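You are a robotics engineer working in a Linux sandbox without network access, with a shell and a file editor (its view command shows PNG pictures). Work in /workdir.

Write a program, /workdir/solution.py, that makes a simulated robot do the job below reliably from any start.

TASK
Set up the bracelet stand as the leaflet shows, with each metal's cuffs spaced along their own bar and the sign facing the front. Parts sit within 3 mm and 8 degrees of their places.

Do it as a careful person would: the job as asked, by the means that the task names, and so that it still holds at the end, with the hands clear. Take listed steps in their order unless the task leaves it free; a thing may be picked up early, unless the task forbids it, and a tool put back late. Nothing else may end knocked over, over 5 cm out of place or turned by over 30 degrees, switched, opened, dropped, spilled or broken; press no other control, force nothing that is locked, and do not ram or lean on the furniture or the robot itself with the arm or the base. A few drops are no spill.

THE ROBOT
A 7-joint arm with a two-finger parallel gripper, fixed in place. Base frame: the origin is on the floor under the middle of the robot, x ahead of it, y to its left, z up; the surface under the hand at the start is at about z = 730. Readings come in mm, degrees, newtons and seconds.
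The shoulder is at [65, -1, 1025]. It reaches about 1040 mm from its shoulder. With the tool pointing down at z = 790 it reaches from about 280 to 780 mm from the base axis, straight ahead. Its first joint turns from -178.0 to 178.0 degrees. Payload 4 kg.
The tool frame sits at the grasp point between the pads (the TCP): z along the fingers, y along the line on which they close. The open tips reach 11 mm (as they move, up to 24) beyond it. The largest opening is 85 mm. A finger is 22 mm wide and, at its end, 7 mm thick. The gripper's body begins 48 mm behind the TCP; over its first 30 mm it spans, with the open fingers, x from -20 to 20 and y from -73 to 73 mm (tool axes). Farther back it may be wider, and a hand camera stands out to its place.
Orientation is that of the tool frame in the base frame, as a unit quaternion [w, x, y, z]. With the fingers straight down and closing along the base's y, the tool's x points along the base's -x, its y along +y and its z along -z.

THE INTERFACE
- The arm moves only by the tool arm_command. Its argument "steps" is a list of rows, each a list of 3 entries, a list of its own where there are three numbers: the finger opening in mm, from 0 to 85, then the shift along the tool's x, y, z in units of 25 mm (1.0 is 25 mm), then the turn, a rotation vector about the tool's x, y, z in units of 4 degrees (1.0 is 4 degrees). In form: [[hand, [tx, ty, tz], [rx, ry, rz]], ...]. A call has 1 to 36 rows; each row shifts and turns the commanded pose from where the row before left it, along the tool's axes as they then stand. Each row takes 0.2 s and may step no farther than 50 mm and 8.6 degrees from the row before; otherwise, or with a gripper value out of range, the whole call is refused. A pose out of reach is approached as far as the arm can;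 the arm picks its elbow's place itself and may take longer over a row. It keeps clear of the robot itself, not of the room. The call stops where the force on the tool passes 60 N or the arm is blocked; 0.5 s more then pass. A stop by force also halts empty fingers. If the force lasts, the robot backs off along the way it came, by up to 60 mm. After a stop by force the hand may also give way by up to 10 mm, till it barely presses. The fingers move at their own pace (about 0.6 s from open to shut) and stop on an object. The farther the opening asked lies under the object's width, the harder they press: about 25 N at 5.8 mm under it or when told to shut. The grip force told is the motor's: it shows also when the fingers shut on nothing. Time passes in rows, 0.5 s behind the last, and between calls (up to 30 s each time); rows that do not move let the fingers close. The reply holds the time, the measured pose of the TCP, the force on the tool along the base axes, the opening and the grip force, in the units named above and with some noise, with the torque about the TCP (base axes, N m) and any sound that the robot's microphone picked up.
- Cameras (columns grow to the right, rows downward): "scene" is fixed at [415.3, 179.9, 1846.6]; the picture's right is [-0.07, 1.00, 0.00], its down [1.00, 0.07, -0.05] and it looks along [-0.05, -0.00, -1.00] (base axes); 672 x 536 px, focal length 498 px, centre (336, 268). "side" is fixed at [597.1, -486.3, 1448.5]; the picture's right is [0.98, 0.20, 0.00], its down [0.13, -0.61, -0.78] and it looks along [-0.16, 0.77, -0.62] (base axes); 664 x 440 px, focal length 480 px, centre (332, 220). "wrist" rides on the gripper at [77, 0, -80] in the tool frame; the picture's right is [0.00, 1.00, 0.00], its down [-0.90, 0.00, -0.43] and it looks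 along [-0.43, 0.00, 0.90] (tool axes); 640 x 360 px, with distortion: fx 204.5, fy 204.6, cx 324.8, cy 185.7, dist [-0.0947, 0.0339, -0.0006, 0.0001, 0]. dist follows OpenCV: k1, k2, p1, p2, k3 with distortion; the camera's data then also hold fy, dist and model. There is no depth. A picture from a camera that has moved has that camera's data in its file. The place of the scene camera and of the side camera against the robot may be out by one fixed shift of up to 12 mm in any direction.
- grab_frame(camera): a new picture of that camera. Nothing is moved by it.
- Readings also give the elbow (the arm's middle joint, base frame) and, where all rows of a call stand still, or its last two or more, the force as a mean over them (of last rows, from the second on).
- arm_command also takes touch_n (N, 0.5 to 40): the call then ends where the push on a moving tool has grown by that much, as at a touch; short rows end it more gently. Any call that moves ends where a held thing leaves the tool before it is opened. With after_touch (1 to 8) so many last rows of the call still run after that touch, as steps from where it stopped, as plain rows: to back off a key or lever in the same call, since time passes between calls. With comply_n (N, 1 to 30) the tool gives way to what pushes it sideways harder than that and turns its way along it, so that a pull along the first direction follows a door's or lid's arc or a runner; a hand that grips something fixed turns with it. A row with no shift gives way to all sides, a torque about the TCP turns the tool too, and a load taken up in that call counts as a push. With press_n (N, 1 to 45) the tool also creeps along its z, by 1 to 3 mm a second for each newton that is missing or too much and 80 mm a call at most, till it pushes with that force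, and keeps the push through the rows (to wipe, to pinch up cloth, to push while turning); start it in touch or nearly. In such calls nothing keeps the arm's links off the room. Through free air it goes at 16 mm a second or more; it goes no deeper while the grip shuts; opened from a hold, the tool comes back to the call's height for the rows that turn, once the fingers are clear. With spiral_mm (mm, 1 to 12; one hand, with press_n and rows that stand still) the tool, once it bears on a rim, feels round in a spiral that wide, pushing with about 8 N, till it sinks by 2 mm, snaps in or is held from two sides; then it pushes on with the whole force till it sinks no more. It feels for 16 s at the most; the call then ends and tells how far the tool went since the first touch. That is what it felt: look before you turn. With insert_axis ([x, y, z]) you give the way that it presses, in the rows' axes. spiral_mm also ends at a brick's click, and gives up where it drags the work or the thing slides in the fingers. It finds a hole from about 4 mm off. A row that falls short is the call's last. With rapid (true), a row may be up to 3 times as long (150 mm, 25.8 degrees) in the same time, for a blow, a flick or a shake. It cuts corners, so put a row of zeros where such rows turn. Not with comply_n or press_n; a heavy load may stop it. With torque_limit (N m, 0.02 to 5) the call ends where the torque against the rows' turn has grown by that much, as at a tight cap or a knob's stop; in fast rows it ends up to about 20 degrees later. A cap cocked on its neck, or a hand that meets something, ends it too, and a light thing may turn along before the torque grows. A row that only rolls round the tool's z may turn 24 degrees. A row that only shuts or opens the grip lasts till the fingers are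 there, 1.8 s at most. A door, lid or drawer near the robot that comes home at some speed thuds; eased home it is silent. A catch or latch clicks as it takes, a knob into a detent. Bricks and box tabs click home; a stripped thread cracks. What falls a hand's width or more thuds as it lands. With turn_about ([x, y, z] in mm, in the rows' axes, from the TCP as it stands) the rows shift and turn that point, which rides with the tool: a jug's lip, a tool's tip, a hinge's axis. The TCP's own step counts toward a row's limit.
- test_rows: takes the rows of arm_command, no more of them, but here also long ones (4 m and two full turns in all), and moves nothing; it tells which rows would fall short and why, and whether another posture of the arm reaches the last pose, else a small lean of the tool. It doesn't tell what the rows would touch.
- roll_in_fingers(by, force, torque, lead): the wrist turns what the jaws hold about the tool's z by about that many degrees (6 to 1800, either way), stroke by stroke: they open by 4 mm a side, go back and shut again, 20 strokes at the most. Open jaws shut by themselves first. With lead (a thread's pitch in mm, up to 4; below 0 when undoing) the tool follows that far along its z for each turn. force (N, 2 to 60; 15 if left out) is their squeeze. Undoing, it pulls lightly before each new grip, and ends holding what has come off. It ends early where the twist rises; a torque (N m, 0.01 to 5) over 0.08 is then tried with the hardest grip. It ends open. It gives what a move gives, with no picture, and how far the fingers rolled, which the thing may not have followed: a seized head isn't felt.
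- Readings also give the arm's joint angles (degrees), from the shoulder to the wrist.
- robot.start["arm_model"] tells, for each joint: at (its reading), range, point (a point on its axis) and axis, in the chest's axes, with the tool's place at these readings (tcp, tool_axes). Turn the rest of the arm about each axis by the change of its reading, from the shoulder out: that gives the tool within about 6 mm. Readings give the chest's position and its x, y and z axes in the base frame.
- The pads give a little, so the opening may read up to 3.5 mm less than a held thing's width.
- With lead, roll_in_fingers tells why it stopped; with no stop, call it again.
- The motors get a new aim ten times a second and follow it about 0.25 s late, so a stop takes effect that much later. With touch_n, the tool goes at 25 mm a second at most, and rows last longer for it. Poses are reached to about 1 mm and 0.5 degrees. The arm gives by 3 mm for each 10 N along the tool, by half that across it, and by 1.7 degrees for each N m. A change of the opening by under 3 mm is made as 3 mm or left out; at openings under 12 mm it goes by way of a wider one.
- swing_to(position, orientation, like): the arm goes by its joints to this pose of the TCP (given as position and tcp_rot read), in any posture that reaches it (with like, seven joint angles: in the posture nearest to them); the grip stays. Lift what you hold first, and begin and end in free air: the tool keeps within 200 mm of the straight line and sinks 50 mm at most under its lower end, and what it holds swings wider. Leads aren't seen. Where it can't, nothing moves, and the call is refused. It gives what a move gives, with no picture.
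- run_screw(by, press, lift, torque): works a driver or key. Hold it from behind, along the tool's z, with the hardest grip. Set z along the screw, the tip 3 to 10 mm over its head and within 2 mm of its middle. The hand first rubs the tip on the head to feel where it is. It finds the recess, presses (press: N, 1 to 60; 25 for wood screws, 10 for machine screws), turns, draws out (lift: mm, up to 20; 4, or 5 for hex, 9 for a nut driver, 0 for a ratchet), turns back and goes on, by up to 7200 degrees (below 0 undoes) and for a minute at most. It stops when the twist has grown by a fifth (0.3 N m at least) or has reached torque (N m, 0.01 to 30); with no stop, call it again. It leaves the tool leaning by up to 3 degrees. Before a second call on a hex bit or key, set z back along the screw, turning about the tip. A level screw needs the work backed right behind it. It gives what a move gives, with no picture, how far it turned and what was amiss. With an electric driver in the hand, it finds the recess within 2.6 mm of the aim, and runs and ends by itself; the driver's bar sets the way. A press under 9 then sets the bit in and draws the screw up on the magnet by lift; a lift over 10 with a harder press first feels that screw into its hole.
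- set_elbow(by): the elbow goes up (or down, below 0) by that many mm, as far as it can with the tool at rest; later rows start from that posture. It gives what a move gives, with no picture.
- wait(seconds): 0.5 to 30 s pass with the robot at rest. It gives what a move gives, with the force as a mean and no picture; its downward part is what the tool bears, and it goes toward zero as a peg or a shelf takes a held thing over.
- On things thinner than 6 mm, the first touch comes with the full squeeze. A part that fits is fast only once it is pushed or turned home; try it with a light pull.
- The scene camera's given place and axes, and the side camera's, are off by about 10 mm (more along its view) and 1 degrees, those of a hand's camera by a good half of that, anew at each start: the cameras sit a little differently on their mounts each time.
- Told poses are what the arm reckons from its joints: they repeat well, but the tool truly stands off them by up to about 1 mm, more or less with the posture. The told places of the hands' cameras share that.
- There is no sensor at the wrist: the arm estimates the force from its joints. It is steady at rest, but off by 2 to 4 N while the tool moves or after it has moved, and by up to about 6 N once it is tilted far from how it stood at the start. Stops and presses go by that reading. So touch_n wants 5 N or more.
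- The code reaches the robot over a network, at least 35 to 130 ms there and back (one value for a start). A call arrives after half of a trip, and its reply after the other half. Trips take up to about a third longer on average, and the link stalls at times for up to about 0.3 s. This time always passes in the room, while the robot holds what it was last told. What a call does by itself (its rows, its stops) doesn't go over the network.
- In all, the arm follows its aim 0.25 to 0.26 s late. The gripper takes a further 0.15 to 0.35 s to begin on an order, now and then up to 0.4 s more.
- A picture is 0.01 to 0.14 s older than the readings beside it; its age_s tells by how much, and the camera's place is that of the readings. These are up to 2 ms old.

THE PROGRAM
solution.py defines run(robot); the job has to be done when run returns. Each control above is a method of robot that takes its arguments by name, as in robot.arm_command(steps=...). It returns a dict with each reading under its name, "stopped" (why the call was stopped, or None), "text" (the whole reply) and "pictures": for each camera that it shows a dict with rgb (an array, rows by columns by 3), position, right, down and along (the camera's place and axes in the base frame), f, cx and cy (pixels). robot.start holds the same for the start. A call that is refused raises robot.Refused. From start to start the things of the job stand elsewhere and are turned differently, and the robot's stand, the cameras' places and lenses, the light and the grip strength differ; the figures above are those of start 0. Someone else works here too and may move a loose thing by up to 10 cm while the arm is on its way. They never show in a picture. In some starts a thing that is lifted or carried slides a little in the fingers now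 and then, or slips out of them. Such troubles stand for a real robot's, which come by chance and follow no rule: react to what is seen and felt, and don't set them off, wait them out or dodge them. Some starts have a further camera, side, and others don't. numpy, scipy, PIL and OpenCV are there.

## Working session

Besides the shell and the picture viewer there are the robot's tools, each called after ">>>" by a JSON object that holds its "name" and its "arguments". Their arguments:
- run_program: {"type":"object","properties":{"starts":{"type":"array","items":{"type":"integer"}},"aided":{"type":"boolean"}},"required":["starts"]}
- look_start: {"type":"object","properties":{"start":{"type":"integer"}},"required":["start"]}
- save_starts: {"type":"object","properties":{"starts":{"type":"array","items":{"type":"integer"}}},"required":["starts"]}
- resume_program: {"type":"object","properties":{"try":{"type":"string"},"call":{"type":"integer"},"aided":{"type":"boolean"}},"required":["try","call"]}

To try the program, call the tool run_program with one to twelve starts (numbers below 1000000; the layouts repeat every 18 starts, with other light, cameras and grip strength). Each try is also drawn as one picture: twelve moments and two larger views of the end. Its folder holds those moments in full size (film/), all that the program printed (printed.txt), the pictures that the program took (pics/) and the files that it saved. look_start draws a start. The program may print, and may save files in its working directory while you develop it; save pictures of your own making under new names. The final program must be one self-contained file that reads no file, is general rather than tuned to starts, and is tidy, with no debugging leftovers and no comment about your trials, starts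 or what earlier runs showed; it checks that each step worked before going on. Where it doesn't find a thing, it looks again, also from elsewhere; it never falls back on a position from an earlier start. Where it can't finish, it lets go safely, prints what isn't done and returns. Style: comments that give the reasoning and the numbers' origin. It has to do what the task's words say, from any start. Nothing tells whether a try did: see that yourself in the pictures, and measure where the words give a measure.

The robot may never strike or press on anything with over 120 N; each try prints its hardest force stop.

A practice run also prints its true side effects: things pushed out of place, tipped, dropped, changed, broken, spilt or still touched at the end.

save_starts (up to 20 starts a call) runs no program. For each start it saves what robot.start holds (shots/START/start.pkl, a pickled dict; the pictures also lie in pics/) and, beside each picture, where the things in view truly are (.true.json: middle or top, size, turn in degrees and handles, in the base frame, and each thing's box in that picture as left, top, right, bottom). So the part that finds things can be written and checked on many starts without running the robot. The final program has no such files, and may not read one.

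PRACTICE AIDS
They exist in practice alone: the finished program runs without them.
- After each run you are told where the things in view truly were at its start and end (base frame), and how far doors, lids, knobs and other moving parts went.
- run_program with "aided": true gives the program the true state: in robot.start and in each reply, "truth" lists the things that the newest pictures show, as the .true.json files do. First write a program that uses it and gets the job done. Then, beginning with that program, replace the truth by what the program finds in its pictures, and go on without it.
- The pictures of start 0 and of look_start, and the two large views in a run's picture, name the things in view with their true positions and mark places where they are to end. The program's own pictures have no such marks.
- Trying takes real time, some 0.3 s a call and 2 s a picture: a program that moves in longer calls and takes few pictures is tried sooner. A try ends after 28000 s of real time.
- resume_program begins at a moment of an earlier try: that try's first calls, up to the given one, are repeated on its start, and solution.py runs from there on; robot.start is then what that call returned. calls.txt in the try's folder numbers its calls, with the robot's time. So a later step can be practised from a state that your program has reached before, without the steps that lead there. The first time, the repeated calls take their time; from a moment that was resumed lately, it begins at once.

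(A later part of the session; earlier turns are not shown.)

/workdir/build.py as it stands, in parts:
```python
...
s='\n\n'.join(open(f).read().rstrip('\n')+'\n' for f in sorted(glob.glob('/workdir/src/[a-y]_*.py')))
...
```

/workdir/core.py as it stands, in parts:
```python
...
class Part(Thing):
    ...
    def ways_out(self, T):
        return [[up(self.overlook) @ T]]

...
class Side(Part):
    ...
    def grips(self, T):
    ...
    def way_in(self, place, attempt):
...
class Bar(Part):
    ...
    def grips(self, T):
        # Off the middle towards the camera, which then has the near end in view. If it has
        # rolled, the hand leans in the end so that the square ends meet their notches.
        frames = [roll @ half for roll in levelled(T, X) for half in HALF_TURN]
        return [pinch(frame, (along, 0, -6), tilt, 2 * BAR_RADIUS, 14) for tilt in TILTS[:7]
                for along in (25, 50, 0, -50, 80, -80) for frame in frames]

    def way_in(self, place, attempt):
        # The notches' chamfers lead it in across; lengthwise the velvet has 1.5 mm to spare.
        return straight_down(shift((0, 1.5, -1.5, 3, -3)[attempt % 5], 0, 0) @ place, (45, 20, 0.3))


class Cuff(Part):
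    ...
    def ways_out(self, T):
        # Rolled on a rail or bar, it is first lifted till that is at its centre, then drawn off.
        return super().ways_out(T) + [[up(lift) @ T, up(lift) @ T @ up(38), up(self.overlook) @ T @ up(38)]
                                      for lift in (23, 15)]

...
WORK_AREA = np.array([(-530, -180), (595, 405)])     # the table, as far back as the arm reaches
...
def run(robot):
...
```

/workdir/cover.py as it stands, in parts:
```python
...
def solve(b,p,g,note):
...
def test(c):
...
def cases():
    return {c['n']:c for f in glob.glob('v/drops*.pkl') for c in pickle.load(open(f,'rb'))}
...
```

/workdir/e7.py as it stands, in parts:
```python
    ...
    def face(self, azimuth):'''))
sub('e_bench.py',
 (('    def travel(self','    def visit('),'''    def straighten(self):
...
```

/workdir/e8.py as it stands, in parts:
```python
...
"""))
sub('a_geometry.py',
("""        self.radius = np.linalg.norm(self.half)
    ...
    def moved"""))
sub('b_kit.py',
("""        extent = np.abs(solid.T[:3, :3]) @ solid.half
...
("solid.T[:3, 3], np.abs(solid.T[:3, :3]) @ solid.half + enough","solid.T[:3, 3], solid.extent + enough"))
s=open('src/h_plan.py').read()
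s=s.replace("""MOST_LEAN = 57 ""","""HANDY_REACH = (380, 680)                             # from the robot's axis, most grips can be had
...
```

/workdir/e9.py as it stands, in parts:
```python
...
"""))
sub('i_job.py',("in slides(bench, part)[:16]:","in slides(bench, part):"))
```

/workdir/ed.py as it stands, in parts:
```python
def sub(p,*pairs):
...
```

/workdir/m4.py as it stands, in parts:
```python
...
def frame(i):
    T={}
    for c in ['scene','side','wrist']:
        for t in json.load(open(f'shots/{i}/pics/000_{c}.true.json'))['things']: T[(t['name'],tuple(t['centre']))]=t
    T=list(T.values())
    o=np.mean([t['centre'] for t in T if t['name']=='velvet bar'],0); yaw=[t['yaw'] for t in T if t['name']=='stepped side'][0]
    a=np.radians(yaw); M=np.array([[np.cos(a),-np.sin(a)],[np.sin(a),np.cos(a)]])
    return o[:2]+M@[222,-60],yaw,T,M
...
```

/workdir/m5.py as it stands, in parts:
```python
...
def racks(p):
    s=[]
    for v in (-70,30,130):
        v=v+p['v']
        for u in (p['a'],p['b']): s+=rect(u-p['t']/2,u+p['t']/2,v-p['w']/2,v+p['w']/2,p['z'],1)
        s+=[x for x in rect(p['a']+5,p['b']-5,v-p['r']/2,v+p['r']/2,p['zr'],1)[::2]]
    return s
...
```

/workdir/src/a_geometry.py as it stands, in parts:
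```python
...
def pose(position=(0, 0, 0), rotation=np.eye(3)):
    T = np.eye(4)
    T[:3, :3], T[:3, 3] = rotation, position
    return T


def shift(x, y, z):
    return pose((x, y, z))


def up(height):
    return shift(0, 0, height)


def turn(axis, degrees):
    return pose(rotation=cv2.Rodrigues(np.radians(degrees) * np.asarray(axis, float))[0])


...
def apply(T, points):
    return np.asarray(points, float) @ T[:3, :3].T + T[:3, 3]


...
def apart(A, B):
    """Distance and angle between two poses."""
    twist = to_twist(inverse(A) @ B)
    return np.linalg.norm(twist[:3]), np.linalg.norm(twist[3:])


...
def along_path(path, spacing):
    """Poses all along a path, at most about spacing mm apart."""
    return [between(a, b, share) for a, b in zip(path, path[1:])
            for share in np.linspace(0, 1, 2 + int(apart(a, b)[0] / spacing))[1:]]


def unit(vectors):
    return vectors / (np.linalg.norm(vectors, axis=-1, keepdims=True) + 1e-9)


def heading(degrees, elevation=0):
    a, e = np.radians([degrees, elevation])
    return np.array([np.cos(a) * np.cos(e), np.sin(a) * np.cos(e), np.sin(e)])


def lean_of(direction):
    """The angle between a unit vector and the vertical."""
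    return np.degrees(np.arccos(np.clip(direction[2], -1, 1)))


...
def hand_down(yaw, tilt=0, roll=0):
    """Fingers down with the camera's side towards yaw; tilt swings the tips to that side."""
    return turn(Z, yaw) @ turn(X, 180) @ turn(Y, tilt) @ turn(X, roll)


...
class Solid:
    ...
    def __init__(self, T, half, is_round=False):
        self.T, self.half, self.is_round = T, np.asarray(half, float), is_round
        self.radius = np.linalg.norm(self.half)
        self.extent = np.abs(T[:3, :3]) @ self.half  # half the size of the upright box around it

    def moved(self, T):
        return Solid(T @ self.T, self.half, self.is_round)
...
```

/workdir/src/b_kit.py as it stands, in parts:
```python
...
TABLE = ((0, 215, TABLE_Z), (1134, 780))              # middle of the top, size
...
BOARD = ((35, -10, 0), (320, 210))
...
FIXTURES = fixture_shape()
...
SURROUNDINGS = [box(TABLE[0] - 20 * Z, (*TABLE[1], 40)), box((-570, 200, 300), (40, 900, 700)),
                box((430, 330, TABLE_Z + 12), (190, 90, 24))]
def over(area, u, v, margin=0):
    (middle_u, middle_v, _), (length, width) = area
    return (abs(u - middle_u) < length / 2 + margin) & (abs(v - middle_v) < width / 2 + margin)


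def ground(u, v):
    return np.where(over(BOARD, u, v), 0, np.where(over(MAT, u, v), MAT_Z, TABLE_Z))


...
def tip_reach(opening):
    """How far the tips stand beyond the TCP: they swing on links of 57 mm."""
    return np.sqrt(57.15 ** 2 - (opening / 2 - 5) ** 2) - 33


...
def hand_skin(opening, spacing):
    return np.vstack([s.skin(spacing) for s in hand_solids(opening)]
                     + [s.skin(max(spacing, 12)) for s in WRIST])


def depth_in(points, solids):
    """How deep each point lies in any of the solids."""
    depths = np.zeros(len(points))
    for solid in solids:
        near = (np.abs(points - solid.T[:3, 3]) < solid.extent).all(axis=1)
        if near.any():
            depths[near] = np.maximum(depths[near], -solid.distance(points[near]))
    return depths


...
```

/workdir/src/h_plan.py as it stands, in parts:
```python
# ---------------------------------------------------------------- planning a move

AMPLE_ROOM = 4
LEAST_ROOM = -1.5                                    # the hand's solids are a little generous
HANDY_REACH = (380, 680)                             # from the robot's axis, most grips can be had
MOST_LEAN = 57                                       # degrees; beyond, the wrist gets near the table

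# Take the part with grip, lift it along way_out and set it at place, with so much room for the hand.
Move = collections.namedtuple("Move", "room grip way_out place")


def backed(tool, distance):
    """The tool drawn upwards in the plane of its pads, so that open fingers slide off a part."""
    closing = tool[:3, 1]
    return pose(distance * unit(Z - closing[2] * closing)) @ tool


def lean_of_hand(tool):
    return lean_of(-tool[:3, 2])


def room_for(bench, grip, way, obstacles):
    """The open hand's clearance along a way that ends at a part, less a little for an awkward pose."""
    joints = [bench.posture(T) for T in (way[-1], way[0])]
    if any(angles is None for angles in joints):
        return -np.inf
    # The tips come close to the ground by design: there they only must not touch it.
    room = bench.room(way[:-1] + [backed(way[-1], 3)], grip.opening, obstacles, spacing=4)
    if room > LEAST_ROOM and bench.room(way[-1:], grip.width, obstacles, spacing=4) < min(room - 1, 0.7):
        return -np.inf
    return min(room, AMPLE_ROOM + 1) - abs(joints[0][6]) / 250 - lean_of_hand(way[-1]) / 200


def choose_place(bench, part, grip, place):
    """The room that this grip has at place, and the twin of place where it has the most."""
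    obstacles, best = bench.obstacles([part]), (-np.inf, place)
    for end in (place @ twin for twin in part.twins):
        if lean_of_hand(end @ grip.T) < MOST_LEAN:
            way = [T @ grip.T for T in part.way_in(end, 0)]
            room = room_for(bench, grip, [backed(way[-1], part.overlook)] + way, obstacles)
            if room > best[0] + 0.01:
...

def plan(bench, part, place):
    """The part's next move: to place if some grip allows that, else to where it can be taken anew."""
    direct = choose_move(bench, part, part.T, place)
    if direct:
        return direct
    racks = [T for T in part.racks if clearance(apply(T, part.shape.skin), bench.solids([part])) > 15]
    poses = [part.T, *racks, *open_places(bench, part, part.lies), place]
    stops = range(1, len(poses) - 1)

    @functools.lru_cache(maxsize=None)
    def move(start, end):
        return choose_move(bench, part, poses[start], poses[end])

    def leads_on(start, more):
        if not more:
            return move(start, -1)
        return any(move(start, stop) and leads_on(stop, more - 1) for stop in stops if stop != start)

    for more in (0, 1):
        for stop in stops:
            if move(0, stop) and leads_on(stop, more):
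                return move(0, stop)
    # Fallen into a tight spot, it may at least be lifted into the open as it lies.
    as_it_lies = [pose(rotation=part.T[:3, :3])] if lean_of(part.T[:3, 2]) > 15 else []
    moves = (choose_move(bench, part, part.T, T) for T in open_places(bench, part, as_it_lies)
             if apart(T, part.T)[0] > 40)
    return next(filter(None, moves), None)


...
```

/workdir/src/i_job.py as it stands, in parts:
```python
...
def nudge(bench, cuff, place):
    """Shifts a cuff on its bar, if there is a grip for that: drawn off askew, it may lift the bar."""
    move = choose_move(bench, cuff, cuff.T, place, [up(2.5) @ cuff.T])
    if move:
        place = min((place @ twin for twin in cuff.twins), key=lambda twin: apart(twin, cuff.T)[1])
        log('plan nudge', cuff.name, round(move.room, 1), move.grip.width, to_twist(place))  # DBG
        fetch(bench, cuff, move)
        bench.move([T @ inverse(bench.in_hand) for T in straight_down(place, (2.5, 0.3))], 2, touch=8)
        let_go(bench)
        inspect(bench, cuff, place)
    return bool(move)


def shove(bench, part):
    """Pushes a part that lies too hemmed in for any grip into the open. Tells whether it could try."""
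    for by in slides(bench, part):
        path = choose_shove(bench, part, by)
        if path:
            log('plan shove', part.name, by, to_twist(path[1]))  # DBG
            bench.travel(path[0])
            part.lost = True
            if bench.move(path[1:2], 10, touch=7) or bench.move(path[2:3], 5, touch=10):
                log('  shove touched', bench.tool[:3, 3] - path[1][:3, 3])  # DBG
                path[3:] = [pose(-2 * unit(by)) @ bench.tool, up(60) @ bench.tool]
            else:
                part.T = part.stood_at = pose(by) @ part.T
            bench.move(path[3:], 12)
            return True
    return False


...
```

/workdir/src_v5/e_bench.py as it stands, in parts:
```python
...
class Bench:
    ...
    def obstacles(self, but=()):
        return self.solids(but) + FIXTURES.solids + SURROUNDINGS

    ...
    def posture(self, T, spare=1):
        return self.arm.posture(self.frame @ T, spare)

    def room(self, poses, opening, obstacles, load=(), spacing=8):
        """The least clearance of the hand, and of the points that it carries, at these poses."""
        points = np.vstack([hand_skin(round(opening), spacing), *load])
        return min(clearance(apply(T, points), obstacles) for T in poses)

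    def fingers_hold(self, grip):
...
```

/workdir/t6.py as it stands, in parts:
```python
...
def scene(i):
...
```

```bash
cd /workdir && sleep 500; wc -l v/d0.txt v/d1.txt v/c0.txt v/c1.txt; grep -h ERR v/d?.txt; grep -h "FAIL\|shove" v/c?.txt | cut -c1-260
```

```text
  140 v/d0.txt
  140 v/d1.txt
   76 v/c0.txt
   90 v/c1.txt
  446 total
4 L 13  14p [110.7 274.1 -10.7 -38.4  97.8 -40.4] shove35 4.2 7s
11 L 2  FAIL 14p [ 251.8   87.    -1.7  -12.5 -113.9   76.2]  3s
13 L 16  FAIL 17sign [-234.   -89.3   -5.5  -94.3   25.1  -28.6] 4.4 4.4 4.6 4.8 4.4 4.8 225s
20 L 16  FAIL 17sign [-234.4 -121.    -5.   -89.   -15.4   15.4] 4.6 4.7 4.8 4.5 4.8 4.5 238s
26 L 15 late FAIL 15r [109.6  45.5   9.8  15.3  89.3  20.1]  48s
27 L 0  FAIL 17sign [-247.   -86.4  -15.   -90.    -3.2    3.2]  38s
32 L 15  FAIL 14p [ 92.9 228.1 -10.7 -69.9  74.1   2.2]  4s
37 L 2 late FAIL 10c [  37.6    9.9    6.5 -125.1   -4.6 -125.1]  312s
41 L 11  FAIL 17sign [  -544.3  -1030.2 -35807.9    100.9    -44.      32.3]  9s
42 L 1  1s [-337.3   80.8   -3.5    7.5  -89.8    7.5] 4.6 4.2 | 3b [-224.2   60.    -6.    -8.3   -8.3   89.7] shove95 4.7 | 4b [-248.6   59.6   -5.8   99.1   99.    43.9] 4.2 13s
46 L 9  FAIL 14p [-147.2  236.7  -12.   -19.5  -93.2  -40.8] shove110 9s
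53 L 13  FAIL 14p [ 56.1 224.1 -10.7  59.7 102.2  84.9] shove45 7s
55 L 17 late FAIL 17sign [ -65.1 -124.4  -13.7  102.2   -4.    -5. ]  14s
67 L 14  FAIL 14p [246.8 205.5 -10.7  43.1  96.2  42.7] shove65 8s
69 L 0  FAIL 17sign [-238.  -115.4   -9.5  110.    -0.5   -0.8]  10s
72 L 17  FAIL 5c [ 340.4   22.4   19.3 -170.9   -0.6    0.5]  3s
146 L 15 late FAIL 17sign [-190.9  -75.4   -0.9   90.    -3.2    2.1] 4.4 4.5 4.7 4.9 4.5 4.3 113s
149 L 5  FAIL 7c [ 352.   357.8    1.5 -144.4   13.6   -4.3]  19s
153 L 12  FAIL 17sign [-232.6 -100.6   -3.5  -99.6   13.7  -16.5] 4.4 4.4 4.7 4.8 4.6 4.6 121s
157 L 0  FAIL 8c [ 331.6  127.2   17.6 -102.2   -3.3    3.4] 1.8 4.9 4.4 4.9 4.4 4.9 34s
158 L 7 late FAIL 14p [ 163.   -14.6   16.3  -48.7 -128.1 -111.1]  4s
160 L 1 late FAIL 17sign [ -62.  -120.3  -12.2  105.3    1.7    2.3]  17s
161 L 17  0s [-214.5  102.8   10.6    3.6   89.9   -3.7] 4.3 | FAIL 2b [-154.2   60.    -5.8   46.9   47.    80.6]  | 3b [-189.1   59.7   -5.8  119.6  116.6   17.1] 4.7 | 4b [-243.3   60.5   -5.8  116.6  117.    19.8] 4.7 13s
164 L 10 late FAIL 6c [ 336.6   79.2   10.2 -106.     0.3   -0.3] 4.8 4.8 4.9 4.9 4.3 4.8 | 8c [334.6 135.7  18.3  20.7   0.   -0.4] 4.4 | 16r [311.5 104.8 -13.8   0.    0.    0.2] 4.7 31s
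165 L 10  14p [207.3 126.1  -1.7 117.3  -3.  -82.6] shove110 shove15 -1.1 12s
167 L 13  FAIL 17sign [-230.7  -88.1  -15.   -90.     0.2   -0.2]  35s
168 L 6 late 0s [-214.8   84.3   10.5    5.8  -89.9    5.9] 4.5 4.2 | 2b [-219.1   59.9   -6.    84.7   85.1   57.8] 4.6 | 3b [-272.2   60.1   -6.    94.    94.    49.2] shove110 4.5 | 4b [-306.5   60.1   -6.  -104.1 -104.    38. ] 4.1 17s
174 L 6 late FAIL 17sign [ -10.2 -122.2  -13.   104.    -2.2   -2.9]  11s
175 L 13  1s [-195.3   88.1   10.6   33.5   85.4  -33.6] 4.1 | 2b [-137.    60.7   -5.9  106.6  106.6   34.6] 3.0 | 3b [-195.4   60.2   -5.9   94.1   94.2   48.9] shove105 4.5 | 4b [-220.9   59.2   -6.   -75.2  -75.3   65.2] 4.6 17s
179 L 17  14p [165.9 122.2  -5.1  61.8   2.2   0.3] shove109 4.5 9s
186 L 0  FAIL 14p [188.6 109.3  -1.7  98.  -70.3 -89.3] shove10 shove110 shove35 28s
188 L 7 late 13c [ 56.  -62.   45.9   0.1   0.    8.7] nudge | FAIL 17sign [   5.2 -158.6  -23.9  -72.4   -0.5    0.4]  20s
189 L 7 late 0s [-181.    88.4   10.9  -18.4   92.6   19.1] 4.9 4.2 | 2b [-182.7   60.    -5.8  -56.2  -55.9   76.7] 4.6 | 3b [-254.4   58.1   -6.  -113.6 -113.7   24.9] shove109 4.5 | 4b [-286.5   60.    -6.   -34.   -34.1   85.3] 4.3 20s
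200 L 0 late FAIL 14p [ 172.4   -0.    16.3 -118.2  -54.5  103.8] shove35 16s
207 L 1  FAIL 14p [   277.5   -558.5 -26549.8     30.3    -21.      88.8]  4s
209 L 12 late FAIL 17sign [  -132.4   -843.5 -25791.4    -25.2    -76.8    -50.2]  9s
210 L 4  1s [-243.7   72.1   10.6  -18.7   88.6   18.6] 4.7 4.2 | 2b [-153.4   60.    -5.9   50.5   50.6   79.3] shove90 4.5 | 3b [-183.8   60.1   -5.9 -127.1 -127.1    0.5] 4.7 | 4b [-238.2   60.1   -5.9 -125.4 -125.5    4.1] 4.6 19s
214 L 0  14p [399.5 205.9 -10.7 121.2 -26.5 -95.3] shove110 4.2 5s
216 L 17 late FAIL 17sign [-179.5  -82.8   -4.9  -89.7   -4.8   -8.2] shove59 4.4 4.5 4.6 4.4 4.8 209s
221 L 6  FAIL 14p [ 223.   203.1  -10.7 -105.   -21.9  -51.6] shove50 7s
223 L 6  FAIL 17sign [-237.2 -125.8   -9.3  104.8  -16.4  -21.9] 4.7 1.2 1.1 4.7 4.5 4.3 102s
228 L 11  FAIL 14p [-169.1  232.7  -10.7  -30.7   97.2    6.4] shove90 shove45 13s
```

```bash
cd /workdir && sleep 420; wc -l v/c0.txt v/c1.txt; python3 - <<'EOF'
import re,collections
tot=collections.Counter(); bad=collections.Counter()
for f in ('v/c0.txt','v/c1.txt'):
    for l in open(f):
        n=int(l.split()[0]); k=(['side','bar','cuff','cuff','post','ring','sign'][n%7],'late' in l)
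        tot[k]+=1; bad[k]+='FAIL' in l
for k in sorted(tot): print(k,bad[k],'/',tot[k])
EOF
cat > t40.py <<'EOF'
from cover import *
import cProfile,pstats
C=cases(); cProfile.run('test(C[27])','v/prof'); pstats.Stats('v/prof').sort_stats('cumtime').print_stats(22)
EOF
OMP_NUM_THREADS=1 python3 t40.py | cut -c1-150
```

```text
   84 v/c0.txt
  114 v/c1.txt
  198 total
('bar', False) 0 / 18
('bar', True) 1 / 11
('cuff', False) 3 / 39
('cuff', True) 4 / 17
('post', False) 10 / 23
('post', True) 4 / 5
('ring', False) 1 / 16
('ring', True) 1 / 12
('side', False) 1 / 21
('side', True) 0 / 8
('sign', False) 11 / 17
('sign', True) 8 / 11
27 L 0  FAIL 17sign [-247.   -86.4  -15.   -90.    -3.2    3.2]  54s
Sat Jan  2 22:24:30 2027    v/prof

         18894769 function calls (18863967 primitive calls) in 53.861 seconds

   Ordered by: cumulative time
   List reduced from 275 to 22 due to restriction <22>

   ncalls  tottime  percall  cumtime  percall filename:lineno(function)
        1    0.000    0.000   53.863   53.863 {built-in method builtins.exec}
        1    0.000    0.000   53.863   53.863 <string>:1(<module>)
        1    0.000    0.000   53.863   53.863 /workdir/cover.py:12(test)
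        1    0.000    0.000   53.831   53.831 /workdir/cover.py:2(solve)
        1    0.000    0.000   50.449   50.449 /workdir/core.py:1715(plan)
       31    0.074    0.002   50.166    1.618 /workdir/core.py:1671(choose_move)
     1536    0.035    0.000   47.654    0.031 /workdir/core.py:1637(room_for)
     6358   16.701    0.003   43.051    0.007 /workdir/core.py:417(clearance)
     1374    0.014    0.000   41.499    0.030 /workdir/core.py:959(room)
47558/16762    0.025    0.000   41.450    0.002 {built-in method builtins.min}
     6870    0.031    0.000   41.429    0.006 /workdir/core.py:962(<genexpr>)
       22    0.000    0.000   26.432    1.201 /workdir/core.py:1724(move)
        1    0.000    0.000   23.626   23.626 {built-in method builtins.next}
        9    0.000    0.000   23.626    2.625 /workdir/core.py:1739(<genexpr>)
  2811184   22.220    0.000   22.220    0.000 {method 'reduce' of 'numpy.ufunc' objects}
   126737    0.082    0.000   14.820    0.000 {method 'all' of 'numpy.ndarray' objects}
     3072    0.013    0.000    5.986    0.002 /workdir/core.py:956(posture)
     3072    0.085    0.000    5.972    0.002 /workdir/core.py:781(posture)
     3072    0.648    0.000    5.837    0.002 /workdir/core.py:764(solve)
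```

```bash
cd /workdir && pkill -f cover.py; cp v/c0.txt v/c0_old.txt; cp v/c1.txt v/c1_old.txt; cat > e10.py <<'EOF'
from ed import sub
sub('a_geometry.py',
("""        self.extent = np.abs(T[:3, :3]) @ self.half  # half the size of the upright box around it
""","""        extent = np.abs(T[:3, :3]) @ self.half
        self.bounds = np.array([T[:3, 3] - extent, T[:3, 3] + extent])
"""))
sub('b_kit.py',
(("def depth_in(points, solids):",None),'''def within(columns, bounds, margin=0):
    """Which of the points, given as columns, lie between the bounds."""
    return ((columns > bounds[0, :, None] - margin) & (columns < bounds[1, :, None] + margin)).all(axis=0)


def depth_in(points, solids):
    """How deep each point lies in any of the solids."""
    depths, columns = np.zeros(len(points)), points.T.copy()
    for solid in solids:
        near = within(columns, solid.bounds)
        if near.any():
            depths[near] = np.maximum(depths[near], -solid.distance(points[near]))
    return depths


def clearance(points, solids, enough=20):
    """The least distance between the points and the solids, up to enough."""
    columns, bounds = points.T.copy(), np.reshape([solid.bounds for solid in solids], (-1, 2, 3))
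    gaps = np.maximum(bounds[:, 0] - columns.max(axis=1), columns.min(axis=1) - bounds[:, 1]).max(axis=1)
    least = enough
    for k in np.argsort(gaps):
        if gaps[k] > max(least, 0):
            break
        near = within(columns, bounds[k], max(least, 0))
        if near.any():
            least = min(least, solids[k].distance(points[near]).min())
    return least
'''))
sub('e_bench.py',
('''    def room(self, poses, opening, obstacles, load=(), spacing=8):
        """The least clearance of the hand, and of the points that it carries, at these poses."""
        points = np.vstack([hand_skin(round(opening), spacing), *load])
        return min(clearance(apply(T, points), obstacles) for T in poses)
''','''    def room(self, poses, opening, obstacles, load=(), spacing=8, enough=20):
        """The least clearance of the hand, and of the points that it carries, at these poses."""
        points = np.vstack([hand_skin(round(opening), spacing), *load])
        for T in poses:
            enough = clearance(apply(T, points), obstacles, enough)
        return enough
'''))
open('src/h_plan.py','w').write('''# ---------------------------------------------------------------- planning a move

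AMPLE_ROOM = 4
LEAST_ROOM = -1.5                                    # the hand's solids are a little generous
HANDY_REACH = (380, 680)                             # from the robot's axis, most grips can be had
MOST_LEAN = 57                                       # degrees; beyond, the wrist gets near the table

# Take the part with grip, lift it along way_out and set it at place, with so much room for the hand.
Move = collections.namedtuple("Move", "room grip way_out place")


def backed(tool, distance):
    """The tool drawn upwards in the plane of its pads, so that open fingers slide off a part."""
    closing = tool[:3, 1]
    return pose(distance * unit(Z - closing[2] * closing)) @ tool


def lean_of_hand(tool):
    return lean_of(-tool[:3, 2])


class Planner:
    """Finds grips and moves for one part, among the other things as they now lie."""

    def __init__(self, bench, part):
        self.bench, self.part, self.obstacles = bench, part, bench.obstacles([part])
        self.rooms = {}

    def hand_room(self, poses, opening):
        return self.bench.room(poses, opening, self.obstacles, spacing=4, enough=AMPLE_ROOM + 1)

    def room_for(self, grip, way):
        """The open hand's clearance along a way that ends at the part, less a little if awkward."""
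        key = np.round(way, 2).tobytes()
        if key not in self.rooms:
            self.rooms[key], joints = -np.inf, self.bench.posture(way[-1])
            if joints is not None and self.bench.posture(way[0]) is not None:
                # The tips come close to the ground by design: there they only must not touch it.
                room = self.hand_room([backed(way[-1], 3)] + way[:-1], grip.opening)
                if room > LEAST_ROOM and self.hand_room(way[-1:], grip.width) > min(room - 1, 0.7):
                    self.rooms[key] = room - abs(joints[6]) / 250 - lean_of_hand(way[-1]) / 200
        return self.rooms[key]

    def end_of(self, grip, place):
        """The room that this grip has at place, and the twin of place where it has the most."""
        best = (-np.inf, place)
        for end in (place @ twin for twin in self.part.twins):
            if lean_of_hand(end @ grip.T) < MOST_LEAN:
                way = [T @ grip.T for T in self.part.way_in(end, 0)]
                room = self.room_for(grip, [backed(way[-1], self.part.overlook)] + way)
                if room > best[0] + 0.01:
                    best = (room, end)
        return best

    def way_out(self, T):
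        """The first of the part's ways out on which it catches on nothing, or None."""
        points = self.part.shape.edges[:, :3]
        allowed = clearance(apply(T, points), self.obstacles, 0) - 1
        for way in self.part.ways_out(T):
            if all(clearance(apply(on, points), self.obstacles, 0) > allowed
                   for on in along_path([T] + way, 3)):
                return way
        return None

    def move(self, T, place, way_out):
        """The first of the part's grips with ample room at T and at place, else the one with the most."""
        part, best = self.part, Move(LEAST_ROOM, None, None, None)
        for grip in part.grips(T) if way_out else ():
            tool = T @ grip.T
            if (lean_of_hand(tool) > MOST_LEAN
                    or all(lean_of_hand(place @ twin @ grip.T) > MOST_LEAN for twin in part.twins)
                    or any(np.all(np.less(apart(tool, other), 9)) for other in part.failed)):
                continue
            way = [on @ grip.T for on in way_out[::-1]] + [backed(tool, by) for by in (part.overlook, 20, 0)]
            room = self.room_for(grip, way)
            if room > best.room:
                room_there, end = self.end_of(grip, place)
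                room = min(room, room_there + part.snug)
                if room > best.room:
                    best = Move(room, grip, way_out, end)
                if room > AMPLE_ROOM:
                    break
        return best if best.grip else None

    def open_places(self, lies):
        """The most open spot of level ground for the part, for each of these turns and 8 headings."""
        shape, places = self.part.shape, []
        solids = self.bench.solids([self.part]) + FIXTURES.solids[2:] + SURROUNDINGS[1:]
        u, v = np.meshgrid(*map(np.arange, *WORK_AREA, (10, 10)))
        level = ground(u, v).astype(np.float32)
        spots = np.c_[u.ravel(), v.ravel(), level.ravel() + 5]
        room = np.min([s.distance(spots) for s in solids], axis=0).reshape(u.shape)
        room = np.float32(np.minimum(room, 90) * over(TABLE, u, v, -30) * ~over(BOARD, u, v))
        reach = np.linalg.norm(apply(self.bench.frame, spots)[:, :2], axis=1).reshape(u.shape)
        for lie, yaw in itertools.product(lies, range(0, 360, 45)):
            T = turn(Z, yaw) @ lie @ pose(-shape.middle)
            skin, footprint = apply(T, shape.skin), np.zeros((25, 25), np.uint8)
            footprint[tuple(np.round(skin[:, 1::-1].T / 10).astype(int) + 12)] = 1
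            free = cv2.erode(room, footprint, borderValue=0) * (np.clip(reach, *HANDY_REACH) == reach)
            free *= cv2.erode(level, footprint) == cv2.dilate(level, footprint)
            if free.max() > 12:
                spot = spots[np.argmax(free - abs(reach - np.mean(HANDY_REACH)) / 30)]
                places.append(pose(spot) @ up(-5 - skin[:, 2].min()) @ T)
        return places

    def plan(self, place):
        """The part's next move: to place if some grip allows that, else to where it can be taken
        anew, on the way with the fewest such stops. None if there is no way."""
        part, way_out = self.part, self.way_out(self.part.T)
        direct = self.move(part.T, place, way_out)
        if direct or not way_out:
            return direct
        # A part that has fallen into a tight spot may first have to be lifted out just as it lies.
        as_it_lies = [pose(rotation=part.T[:3, :3])] if lean_of(part.T[:3, 2]) > 15 else []
        stops = [T for T in part.racks if clearance(apply(T, part.shape.skin), self.bench.solids([part])) > 15]
        stops, ends = [(T, self.way_out(T)) for T in stops + self.open_places([*part.lies, *as_it_lies])], [place]
        while ends:
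            waiting, nearer = [], []
            for T, way in stops:
                if any(self.move(T, end, way) for end in ends):
                    nearer.append(T)
                    first = self.move(part.T, T, way_out)
                    if first:
                        return first
                else:
                    waiting.append((T, way))
            stops, ends = waiting, nearer
        return None

    def slides(self):
        """Level shifts that the part is free to make, those that take it most into the open first."""
        part, skin = self.part, apply(self.part.T, self.part.shape.skin)
        walls = [s for s in self.obstacles if s.bounds[1, 2] > skin[:, 2].min() + 3]
        gap, own_yaw = clearance(skin, self.obstacles, 0), np.degrees(np.arctan2(part.T[1, 0], part.T[0, 0]))

        def worth(points):
            reach = np.linalg.norm(apply(self.bench.frame, points.mean(axis=0))[:2])
            space = np.min([s.distance(points) for s in walls], axis=0)
            return np.minimum(space, 50).mean() - abs(reach - np.clip(reach, *HANDY_REACH)) / 5

        found = []
        for yaw in range(0, 360, 15) if gap > -4 else ():    # deeper in a solid, it stands in a holder
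            best = (worth(skin) + 2, None)
            for distance in range(5, 111, 5):
                by = distance * heading(own_yaw + yaw)
                on_table = over(TABLE, *(skin + by)[:, :2].T, -30).all()
                if not on_table or clearance(skin + by, self.obstacles, 0) < gap - 1.5:
                    break
                best = max(best, (worth(skin + by) - distance / 20, by), key=lambda slide: slide[0])
            found.append(best)
        return [by for _, by in sorted(found, key=lambda slide: -slide[0]) if by is not None]

    def push(self, by):
        """The path of the shut fingers that pushes the part by that shift, low down and in line
        with its middle, so that it neither tips nor turns much; or None."""
        bench, part, ahead = self.bench, self.part, unit(by)
        skin, middle = apply(part.T, part.shape.skin), apply(part.T, part.shape.middle)
        heights = np.arange(skin[:, 2].min() + 4, skin[:, 2].max() - 2, 6)[:5]
        for height, tilt, aside in itertools.product(heights, (0, 20, -20), (90, -90, 0, 180)):
            yaw = np.degrees(np.arctan2(by[1], by[0])) + aside
            tool = shift(*middle[:2], height) @ hand_down(yaw, tilt) @ up(-tip_reach(0))
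            hand = apply(tool, hand_skin(0, 4))
            hand = hand[hand[:, 2] < skin[:, 2].max() + 1]
            back = next((back for back in np.arange(part.shape.radius + 60, 0, -3)
                         if clearance(hand - back * ahead, part.solids(), 1) < 1), None)
            if back:
                start, end = pose(-(back + 7) * ahead) @ tool, pose(by - back * ahead) @ tool
                path = [up(60) @ start, start, end, pose(-6 * ahead) @ end, pose(60 * Z - 6 * ahead) @ end]
                if (self.hand_room(path, 0) > 1 and all(bench.posture(T) is not None for T in path)
                        and bench.room(along_path(path[:2], 10), 0, part.solids(), spacing=4) > 2
                        and self.hand_room(along_path(path, 10), 0) > 1):
                    return path
        return None
''')
sub('i_job.py',
("choose_move(bench, cuff, cuff.T, place, [up(2.5) @ cuff.T])","Planner(bench, cuff).move(cuff.T, place, [up(2.5) @ cuff.T])"),
("""    for by in slides(bench, part):
        path = choose_shove(bench, part, by)
""","""    planner = Planner(bench, part)
    for by in planner.slides():
        path = planner.push(by)
"""),
("plan(bench, part, place)","Planner(bench, part).plan(place)"))
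EOF
python3 e10.py && python3 build.py && cat >> t2.py <<'EOF'

def plan(b,p,g): return Planner(b,p).plan(g)
def slides(b,p): return Planner(b,p).slides()
def choose_shove(b,p,by): return Planner(b,p).push(by)
def choose_move(b,p,T,g,w=None): P=Planner(b,p); return P.move(T,g,w or P.way_out(T))
EOF
export OMP_NUM_THREADS=1; python3 t40.py | cut -c1-150 | head -24; python3 t6.py 0 11 13
```

```text
27 L 0  17sign [-247.   -86.4  -15.   -90.    -3.2    3.2] shove110 4.2 -0.7 4.5 11s
Sat Jan  2 22:25:52 2027    v/prof

         7834315 function calls (7832643 primitive calls) in 10.727 seconds

   Ordered by: cumulative time
   List reduced from 293 to 22 due to restriction <22>

   ncalls  tottime  percall  cumtime  percall filename:lineno(function)
        1    0.000    0.000   10.741   10.741 {built-in method builtins.exec}
        1    0.000    0.000   10.741   10.741 <string>:1(<module>)
        1    0.000    0.000   10.741   10.741 /workdir/cover.py:12(test)
        1    0.000    0.000   10.729   10.729 /workdir/cover.py:2(solve)
        4    0.000    0.000    8.437    2.109 /workdir/t2.py:32(plan)
        4    0.001    0.000    8.435    2.109 /workdir/core.py:1730(plan)
      263    0.126    0.000    7.790    0.030 /workdir/core.py:1689(move)
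3519/1853    0.002    0.000    6.466    0.003 {built-in method builtins.any}
      353    0.001    0.000    6.465    0.018 /workdir/core.py:1744(<genexpr>)
      263    0.022    0.000    3.410    0.013 /workdir/core.py:1316(grips)
     3325    0.013    0.000    3.388    0.001 /workdir/core.py:1656(room_for)
    59964    0.271    0.000    3.258    0.000 /workdir/core.py:1087(pinch)
   307408    0.747    0.000    3.006    0.000 /workdir/core.py:47(turn)
      263    0.114    0.000    2.680    0.010 /workdir/core.py:1092(flat_pinches)
    60087    0.252    0.000    2.524    0.000 /workdir/core.py:105(hand_down)
0 s:4.8/10 s:4.9/0 b:4.7/0 b:4.7/0 b:4.7/0 c:4.5/0 c:4.5/0 c:4.5/0 c:4.5/0 c:4.5/0 c:4.5/0 c:4.5/0 c:4.5/0 c:4.4/0 p:4.1/0 r:4.7/0 r:4.9/0 sign:4.5/0 1
11 s:4.7/10 s:4.9/0 b:4.8/0 b:4.8/0 b:4.8/0 c:4.4/0 c:4.4/0 c:4.4/0 c:4.4/0 c:4.4/0 c:4.3/0 c:4.4/0 c:4.3/0 c:4.7/5 p:4.4/0 r:4.7/0 r:4.3/18 sign:3.8/8 1
13 s:4.8/10 s:4.8/0 b:4.7/0 b:4.7/0 b:4.7/0 c:4.5/0 c:4.5/0 c:4.5/0 c:4.5/0 c:4.5/0 c:4.5/0 c:4.5/0 c:4.5/0 c:4.5/0 p:4.7/0 r:4.6/0 r:4.7/0 sign:4.5/0 1
```

```bash
cd /workdir && cat > t41.py <<'EOF'
from cover import *
for i in map(int,sys.argv[1:]):
    b,parts,goals=scene(i)
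    for p,g in zip(parts[:17],goals): p.T=g
    p,g=parts[17],goals[17]; P=Planner(b,p); flat=P.open_places(p.lies)
    print('L',i)
    for k,T in enumerate(p.racks):
        w=P.way_out(T); f=lambda m: '-' if not m else '%.1f'%m.room
        print('  rack',k,T[:3,3],'to goal',f(P.move(T,g,w)),'to racks',[f(P.move(T,U,w)) for U in p.racks],'from flat',sum(P.move(F,T,P.way_out(F)) is not None for F in flat),'/',len(flat))
EOF
OMP_NUM_THREADS=1 python3 t41.py 0 16 6 11
```

```text
L 0
  rack 0 [-237. -102.  -18.] to goal 4.5 to racks ['4.5', '-', '-', '4.5', '-', '-'] from flat 0 / 16
  rack 1 [-258. -102.   52.] to goal - to racks ['-', '4.7', '-', '-0.7', '4.7', '-'] from flat 4 / 16
  rack 2 [-216. -102.   52.] to goal - to racks ['-', '-', '4.7', '-', '-', '4.7'] from flat 4 / 16
  rack 3 [-237. -102.  -18.] to goal 4.7 to racks ['4.5', '-', '-', '4.8', '-', '-'] from flat 0 / 16
  rack 4 [-216. -102.   52.] to goal - to racks ['-', '4.7', '-', '-', '4.7', '-'] from flat 4 / 16
  rack 5 [-258. -102.   52.] to goal - to racks ['-0.7', '-', '4.7', '-', '-', '4.7'] from flat 4 / 16
L 16
  rack 0 [-237. -102.  -18.] to goal 4.5 to racks ['4.5', '-', '-', '4.5', '-', '-'] from flat 0 / 16
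  rack 1 [-258. -102.   52.] to goal - to racks ['-', '4.7', '-', '-', '4.7', '-'] from flat 5 / 16
  rack 2 [-216. -102.   52.] to goal - to racks ['-', '-', '4.7', '-', '-', '4.7'] from flat 5 / 16
  rack 3 [-237. -102.  -18.] to goal 4.7 to racks ['4.5', '-', '-', '4.8', '-', '-'] from flat 0 / 16
  rack 4 [-216. -102.   52.] to goal - to racks ['-', '4.7', '-', '-', '4.7', '-'] from flat 5 / 16
  rack 5 [-258. -102.   52.] to goal - to racks ['-', '-', '4.7', '-', '-', '4.7'] from flat 5 / 16
L 6
  rack 0 [-237. -102.  -18.] to goal 4.5 to racks ['4.5', '-', '-', '4.5', '-', '-'] from flat 0 / 16
  rack 1 [-258. -102.   52.] to goal - to racks ['-', '4.7', '-', '-', '-', '-'] from flat 2 / 16
  rack 2 [-216. -102.   52.] to goal - to racks ['-', '-', '4.7', '-', '-', '-'] from flat 2 / 16
  rack 3 [-237. -102.  -18.] to goal 4.8 to racks ['4.5', '-', '-', '4.8', '-', '-'] from flat 0 / 16
  rack 4 [-216. -102.   52.] to goal - to racks ['-', '-', '-', '-', '4.7', '-'] from flat 2 / 16
  rack 5 [-258. -102.   52.] to goal - to racks ['-', '-', '-', '-', '-', '4.7'] from flat 2 / 16
L 11
  rack 0 [-237. -102.  -18.] to goal 3.8 to racks ['4.4', '-', '-', '-', '-', '-'] from flat 0 / 16
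  rack 1 [-258. -102.   52.] to goal - to racks ['-', '4.7', '-', '-', '4.7', '-'] from flat 3 / 16
  rack 2 [-216. -102.   52.] to goal - to racks ['-', '-', '4.7', '-', '-', '4.7'] from flat 3 / 16
  rack 3 [-237. -102.  -18.] to goal 3.6 to racks ['-', '-', '-', '4.4', '-', '-'] from flat 0 / 16
  rack 4 [-216. -102.   52.] to goal - to racks ['-', '4.7', '-', '-', '4.7', '-'] from flat 3 / 16
  rack 5 [-258. -102.   52.] to goal - to racks ['-', '-', '4.7', '-', '-', '4.7'] from flat 3 / 16
```

```bash
cd /workdir && cat > t42.py <<'EOF'
from cover import *
for i in map(int,sys.argv[1:]):
    b,parts,goals=scene(i)
    for p,g in zip(parts[:17],goals): p.T=g
    p,g=parts[17],goals[17]; P=Planner(b,p)
    print('L',i)
    for k,T in enumerate(p.racks[:3]):
      for gr in p.grips(T)[36:48]:
        tool=T@gr.T
        if lean_of_hand(tool)<57:
            j=b.arm.solve(b.frame@tool); j2=b.arm.solve(b.frame@up(55)@tool)
            print(k,tool[:3,3],tool[:3,2],'cam',tool[:3,0],j if j is None else j.round(),b.posture(tool) is not None,b.posture(up(55)@tool) is not None,round(P.hand_room([tool],gr.opening),1))
EOF
OMP_NUM_THREADS=1 python3 t42.py 16 0
```

```text
L 16
0 [-306.1 -102.    25.1] [ 0.7 -0.  -0.7] cam [0.7 0.  0.7] [  59.   54.    0.   95.   22.   73. -164.] False False -19.9
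0 [-167.9 -102.    25.1] [-0.7  0.  -0.7] cam [-0.7  0.   0.7] [ -29.   46.    0.  135.  -62.   44. -178.] False False -4.0
0 [-167.9 -102.    25.1] [-0.7 -0.  -0.7] cam [ 0.7 -0.  -0.7] [-29.  46.   0. 135. -62.  44.   2.] True True -9.7
0 [-306.1 -102.    25.1] [ 0.7  0.  -0.7] cam [-0.7  0.  -0.7] [59. 54.  0. 95. 22. 73. 16.] True True -19.9
0 [-304.2 -102.    26.7] [ 0.6 -0.  -0.8] cam [0.8 0.  0.6] [  57.   50.    0.  100.   22.   66. -163.] False True -19.6
0 [-169.8 -102.    26.7] [-0.6  0.  -0.8] cam [-0.8  0.   0.6] [-25.  42.   0. 138. -65.  39. 179.] False False -0.6
0 [-169.8 -102.    26.7] [-0.6 -0.  -0.8] cam [ 0.8 -0.  -0.6] [-25.  42.   0. 138. -65.  39.  -1.] True True -0.6
0 [-304.2 -102.    26.7] [ 0.6  0.  -0.8] cam [-0.8  0.  -0.6] [ 57.  50.   0. 100.  22.  66.  17.] True True -19.6
0 [-307.7 -102.    23.2] [ 0.8 -0.  -0.6] cam [0.6 0.  0.8] [  60.   59.    0.   90.   23.   79. -165.] False False -20.0
0 [-166.3 -102.    23.2] [-0.8  0.  -0.6] cam [-0.6 -0.   0.8] [ -33.   51.    0.  132.  -60.   49. -176.] False False -9.3
0 [-166.3 -102.    23.2] [-0.8 -0.  -0.6] cam [ 0.6 -0.  -0.8] [-33.  51.   0. 132. -60.  49.   4.] True True -11.3
0 [-307.7 -102.    23.2] [ 0.8 -0.  -0.6] cam [-0.6  0.  -0.8] [60. 59.  0. 90. 23. 79. 15.] True True -20.0
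1 [-214.9 -102.   121.1] [-0.7 -0.  -0.7] cam [ 0.7  0.  -0.7] [-21.  27.   0. 137. -57.  52. -19.] True True 5
1 [-214.9 -102.   121.1] [-0.7  0.  -0.7] cam [-0.7  0.   0.7] [-21.  27.   0. 137. -57.  52. 161.] False True 5
1 [-213.3 -102.   119.2] [-0.8 -0.  -0.6] cam [ 0.6  0.  -0.8] [-25.  33.   0. 137. -58.  56. -12.] True True 5
1 [-213.3 -102.   119.2] [-0.8  0.  -0.6] cam [-0.6  0.   0.8] [-25.  33.   0. 137. -58.  56. 168.] False True 5
1 [-216.8 -102.   122.7] [-0.6 -0.  -0.8] cam [ 0.8  0.  -0.6] [-16.  22.   0. 137. -55.  48. -27.] True True 5
1 [-216.8 -102.   122.7] [-0.6 -0.  -0.8] cam [-0.8  0.   0.6] [-16.  22.   0. 137. -55.  48. 153.] True True 5
2 [-259.1 -102.   121.1] [ 0.7  0.  -0.7] cam [-0.7  0.  -0.7] [ 56.  40.   0. 102.  24.  78.  20.] True True -2.3
2 [-259.1 -102.   121.1] [ 0.7 -0.  -0.7] cam [ 0.7 -0.   0.7] [  56.   40.    0.  102.   24.   78. -160.] True True -2.3
2 [-260.7 -102.   119.2] [ 0.8  0.  -0.6] cam [-0.6  0.  -0.8] [57. 45.  0. 99. 25. 83. 19.] True True -19.7
2 [-260.7 -102.   119.2] [ 0.8 -0.  -0.6] cam [ 0.6 -0.   0.8] [  57.   45.    0.   99.   25.   83. -161.] False True -19.7
2 [-257.2 -102.   122.7] [ 0.6  0.  -0.8] cam [-0.8 -0.  -0.6] [ 54.  36.   0. 105.  23.  73.  23.] True True 5
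2 [-257.2 -102.   122.7] [ 0.6 -0.  -0.8] cam [ 0.8 -0.   0.6] [  54.   36.    0.  106.   23.   73. -157.] True True 5
L 0
0 [-306.1 -102.    25.1] [ 0.7 -0.  -0.7] cam [0.7 0.  0.7] [ 100.   60.    0.   78.   24.   82. -157.] True True -19.9
0 [-167.9 -102.    25.1] [-0.7  0.  -0.7] cam [-0.7  0.   0.7] [ 28.  47.   0. 127. -67.  47. 172.] False False -4.0
0 [-167.9 -102.    25.1] [-0.7 -0.  -0.7] cam [ 0.7 -0.  -0.7] [ 28.  47.   0. 127. -67.  47.  -8.] True True -9.7
0 [-306.1 -102.    25.1] [ 0.7  0.  -0.7] cam [-0.7  0.  -0.7] [100.  60.   0.  78.  24.  82.  23.] True True -19.9
0 [-304.2 -102.    26.7] [ 0.6 -0.  -0.8] cam [0.8 0.  0.6] [  99.   56.    0.   83.   23.   75. -156.] True True -19.6
0 [-169.8 -102.    26.7] [-0.6  0.  -0.8] cam [-0.8  0.   0.6] [ 32.  43.   0. 128. -67.  42. 167.] False True -0.6
0 [-169.8 -102.    26.7] [-0.6 -0.  -0.8] cam [ 0.8 -0.  -0.6] [ 32.  43.   0. 128. -67.  42. -13.] True True -0.6
0 [-304.2 -102.    26.7] [ 0.6  0.  -0.8] cam [-0.8  0.  -0.6] [99. 56.  0. 83. 23. 75. 24.] True True -19.6
0 [-307.7 -102.    23.2] [ 0.8 -0.  -0.6] cam [0.6 0.  0.8] [ 102.   65.    0.   72.   25.   89. -158.] True True -20.0
0 [-166.3 -102.    23.2] [-0.8  0.  -0.6] cam [-0.6 -0.   0.8] [ 24.  51.   0. 125. -66.  52. 175.] False False -9.3
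0 [-166.3 -102.    23.2] [-0.8 -0.  -0.6] cam [ 0.6 -0.  -0.8] [ 24.  51.   0. 125. -66.  52.  -5.] True True -11.3
0 [-307.7 -102.    23.2] [ 0.8 -0.  -0.6] cam [-0.6  0.  -0.8] [102.  65.   0.  72.  25.  89.  22.] True True -20.0
1 [-214.9 -102.   121.1] [-0.7 -0.  -0.7] cam [ 0.7  0.  -0.7] [ 35.  30.   0. 128. -62.  52. -28.] True True 5
1 [-214.9 -102.   121.1] [-0.7  0.  -0.7] cam [-0.7  0.   0.7] [ 35.  30.   0. 128. -62.  52. 152.] True True 5
1 [-213.3 -102.   119.2] [-0.8 -0.  -0.6] cam [ 0.6  0.  -0.8] [ 31.  35.   0. 128. -64.  57. -21.] True True 5
1 [-213.3 -102.   119.2] [-0.8  0.  -0.6] cam [-0.6  0.   0.8] [ 31.  35.   0. 128. -64.  57. 159.] True True 5
1 [-216.8 -102.   122.7] [-0.6 -0.  -0.8] cam [ 0.8  0.  -0.6] [ 40.  26.   0. 127. -58.  48. -37.] True True 5
1 [-216.8 -102.   122.7] [-0.6 -0.  -0.8] cam [-0.8  0.   0.6] [ 40.  26.   0. 127. -58.  48. 143.] True True 5
2 [-259.1 -102.   121.1] [ 0.7  0.  -0.7] cam [-0.7  0.  -0.7] [97. 47.  0. 86. 26. 86. 27.] True True -2.3
2 [-259.1 -102.   121.1] [ 0.7 -0.  -0.7] cam [ 0.7 -0.   0.7] [  97.   47.    0.   86.   26.   86. -153.] True True -2.3
2 [-260.7 -102.   119.2] [ 0.8  0.  -0.6] cam [-0.6  0.  -0.8] [99. 51.  0. 82. 27. 91. 25.] True True -19.7
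2 [-260.7 -102.   119.2] [ 0.8 -0.  -0.6] cam [ 0.6 -0.   0.8] [  99.   51.    0.   82.   27.   91. -155.] True True -19.7
2 [-257.2 -102.   122.7] [ 0.6  0.  -0.8] cam [-0.8 -0.  -0.6] [96. 43.  0. 90. 24. 80. 28.] True True 5
2 [-257.2 -102.   122.7] [ 0.6 -0.  -0.8] cam [ 0.8 -0.   0.6] [  96.   43.    0.   90.   24.   80. -152.] True True 5
```

```bash
cd /workdir && grep -h "DROP" runs/01[89]_start*/log.txt | cut -c1-100; for f in $(grep -l "DROP post\|DROP sign" runs/01[89]_start*/log.txt); do echo $f; grep -A28 "DROP post\|DROP sign" $f | grep -v "search\|in hand\|stock\|still at" | cut -c1-190; done | head -120
```

```text
[100] DROP bar z 33 [-167.99   59.41   28.13]
[77] DROP side s 303 [-158.36   33.79   51.18]
[176] DROP bar z 59 [-222.12   59.9    55.83]
[250] DROP aluminium cuff z 107 [270.73 132.07 117.19]
[419] DROP post z 56 [-15.68 169.26  51.65]
[64] DROP side z 36 [-329.46   69.94   33.85]
[115] DROP side s 186 [-266.25   72.18   62.41]
[84] DROP bar z 26 [-166.99   60.4    19.29]
[154] DROP bar z 71 [-277.77   59.88   67.07]
[408] DROP silver ring z 62 [ 128.82 -154.82   39.2 ]
[468] DROP sign z 59 [-237.88 -103.08   44.41]
[377] DROP brass ring z 123 [151.04 134.99  49.1 ]
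[62] DROP side s 479 [52.9  33.78 47.58]
[221] DROP aluminium cuff s 177 [230.95 128.36 151.19]
[66] DROP side z 36 [-330.17   71.36   32.51]
[116] DROP side s 186 [-264.52   72.9    61.05]
runs/018_start5/log.txt
[419] DROP post z 56 [-15.68 169.26  51.65]
[422] TROUBLE the post slipped out of the fingers [-16.39 168.97  90.34] 772.9
[444]   confirm post [-16.47 169.88  -5.     0.     0.   151.95] 0.81 0.48 3 0.0
[444]   recheck silver ring [ 270.72 -162.75  -22.81] 0.0 3
[451]   peg 2 0.67 [(66, 50), (66, 50), (80, 36), (87, 34), (2, 32), (20, 11), (32, 13), (49, 26), (65, 52)]
[451] plan post 4.6 16.6 1 [160. -40.   0.   0.   0. 180.]
[456] post at [-16.5  169.74  -5.06  -0.01  -0.31 154.85] moved [ 0.    0.    0.04 -0.2   0.2   0.  ] 0.89
[458]   down False [ 0.1  -0.4   0.3  -0.11  0.13 -0.42] [2.0, -1.8, 0.3] [-6.0, 50.3, 22.6, 81.5, -21.7, 52.5, -84.7]
[468]   seat 0 False [-0.35  0.67  1.08] [0.7, -3.9, -0.3] [-37.1, 41.0, 16.2, 99.6, -15.6, 41.5, -33.1]
[471]   inspect post [-0.02  0.14  0.42  0.01  0.17  0.02] 0.74 116 874.6
[471] plan brass ring 4.7 22 1 [ 160.   -40.    14.7   -0.    -0.  -120. ]
[473] brass ring at [194.3  134.91 -13.79  -0.01  -0.01  -1.05] moved [ 0.31 -0.37  0.01 -0.01 -0.01 -0.  ] 0.9
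[475]   down False [ 0.27 -0.95  0.65 -0.24 -0.33 -0.1 ] [-1.7, -1.5, 0.6] [-44.8, 60.5, -15.8, 62.5, 16.4, 58.9, 72.4]
[483]   seat 0 False [0.8  0.31 0.95] [-0.1, 0.3, 0.7] [-40.4, 41.1, 11.7, 99.1, -11.6, 41.1, -17.1]
[486]   inspect brass ring [ 0.01  0.16 -0.43 -0.11 -0.04  0.  ] 0.5 52 903.0
[486] plan silver ring 4.9 22 1 [160.  -40.   23.1   0.    0.  -15. ]
[490] silver ring at [ 270.77 -162.7   -22.83    0.01    0.06   -1.12] moved [ 0.05  0.05 -0.02 -0.02  0.01 -0.  ] 0.65
[492]   down False [ 0.22 -0.15 -0.38  0.21 -0.08 -0.45] [0.6, -1.4, -1.2] [-64.8, 47.2, 3.7, 94.3, -4.7, 38.8, 25.4]
runs/019_start0/log.txt
[468] DROP sign z 59 [-237.88 -103.08   44.41]
[471] TROUBLE the sign slipped out of the fingers [-209.98 -102.42  102.87] 848.8
[489]   confirm sign [-236.18 -102.27  -17.79   -0.      0.17    0.11] 0.82 0.68 3 -4.3
[494]   lettering 0.47 [0.009100000374019146, 0.04580000042915344]
[494]   lettering 0.6 [0.011599999852478504, 0.006599999964237213]
[494] plan sign 4.5 6 1 [   0.  -103.7  -12.     0.     0.     0. ]
[498] sign at [-236.31 -103.2   -17.66   -0.7     0.15    0.14] moved [ 0.1  -0.75 -0.   -0.05  0.02 -0.14] 1.0
[500]   down False [ 0.18  0.45  0.39 -0.33  0.07  0.  ] [0.0, 1.5, 1.3] [86.4, 32.4, 22.2, 121.1, -23.7, 31.6, -91.9]
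[504]   slid [-0.03 -0.19 -2.89 -0.08 -0.07 -0.39]
[509]   slid [ 0.01  0.13  1.01  0.11  0.56 -0.04]
[511]   seat 0 False [-1.07 -0.5  -0.58] [-2.2, 2.4, 2.7] [38.5, 27.2, 10.6, 126.2, -11.8, 28.0, -63.9]
[514]   inspect sign [ 0.06  0.1  -0.88 -0.44 -0.11  0.04] 1.0 69 936.5
```

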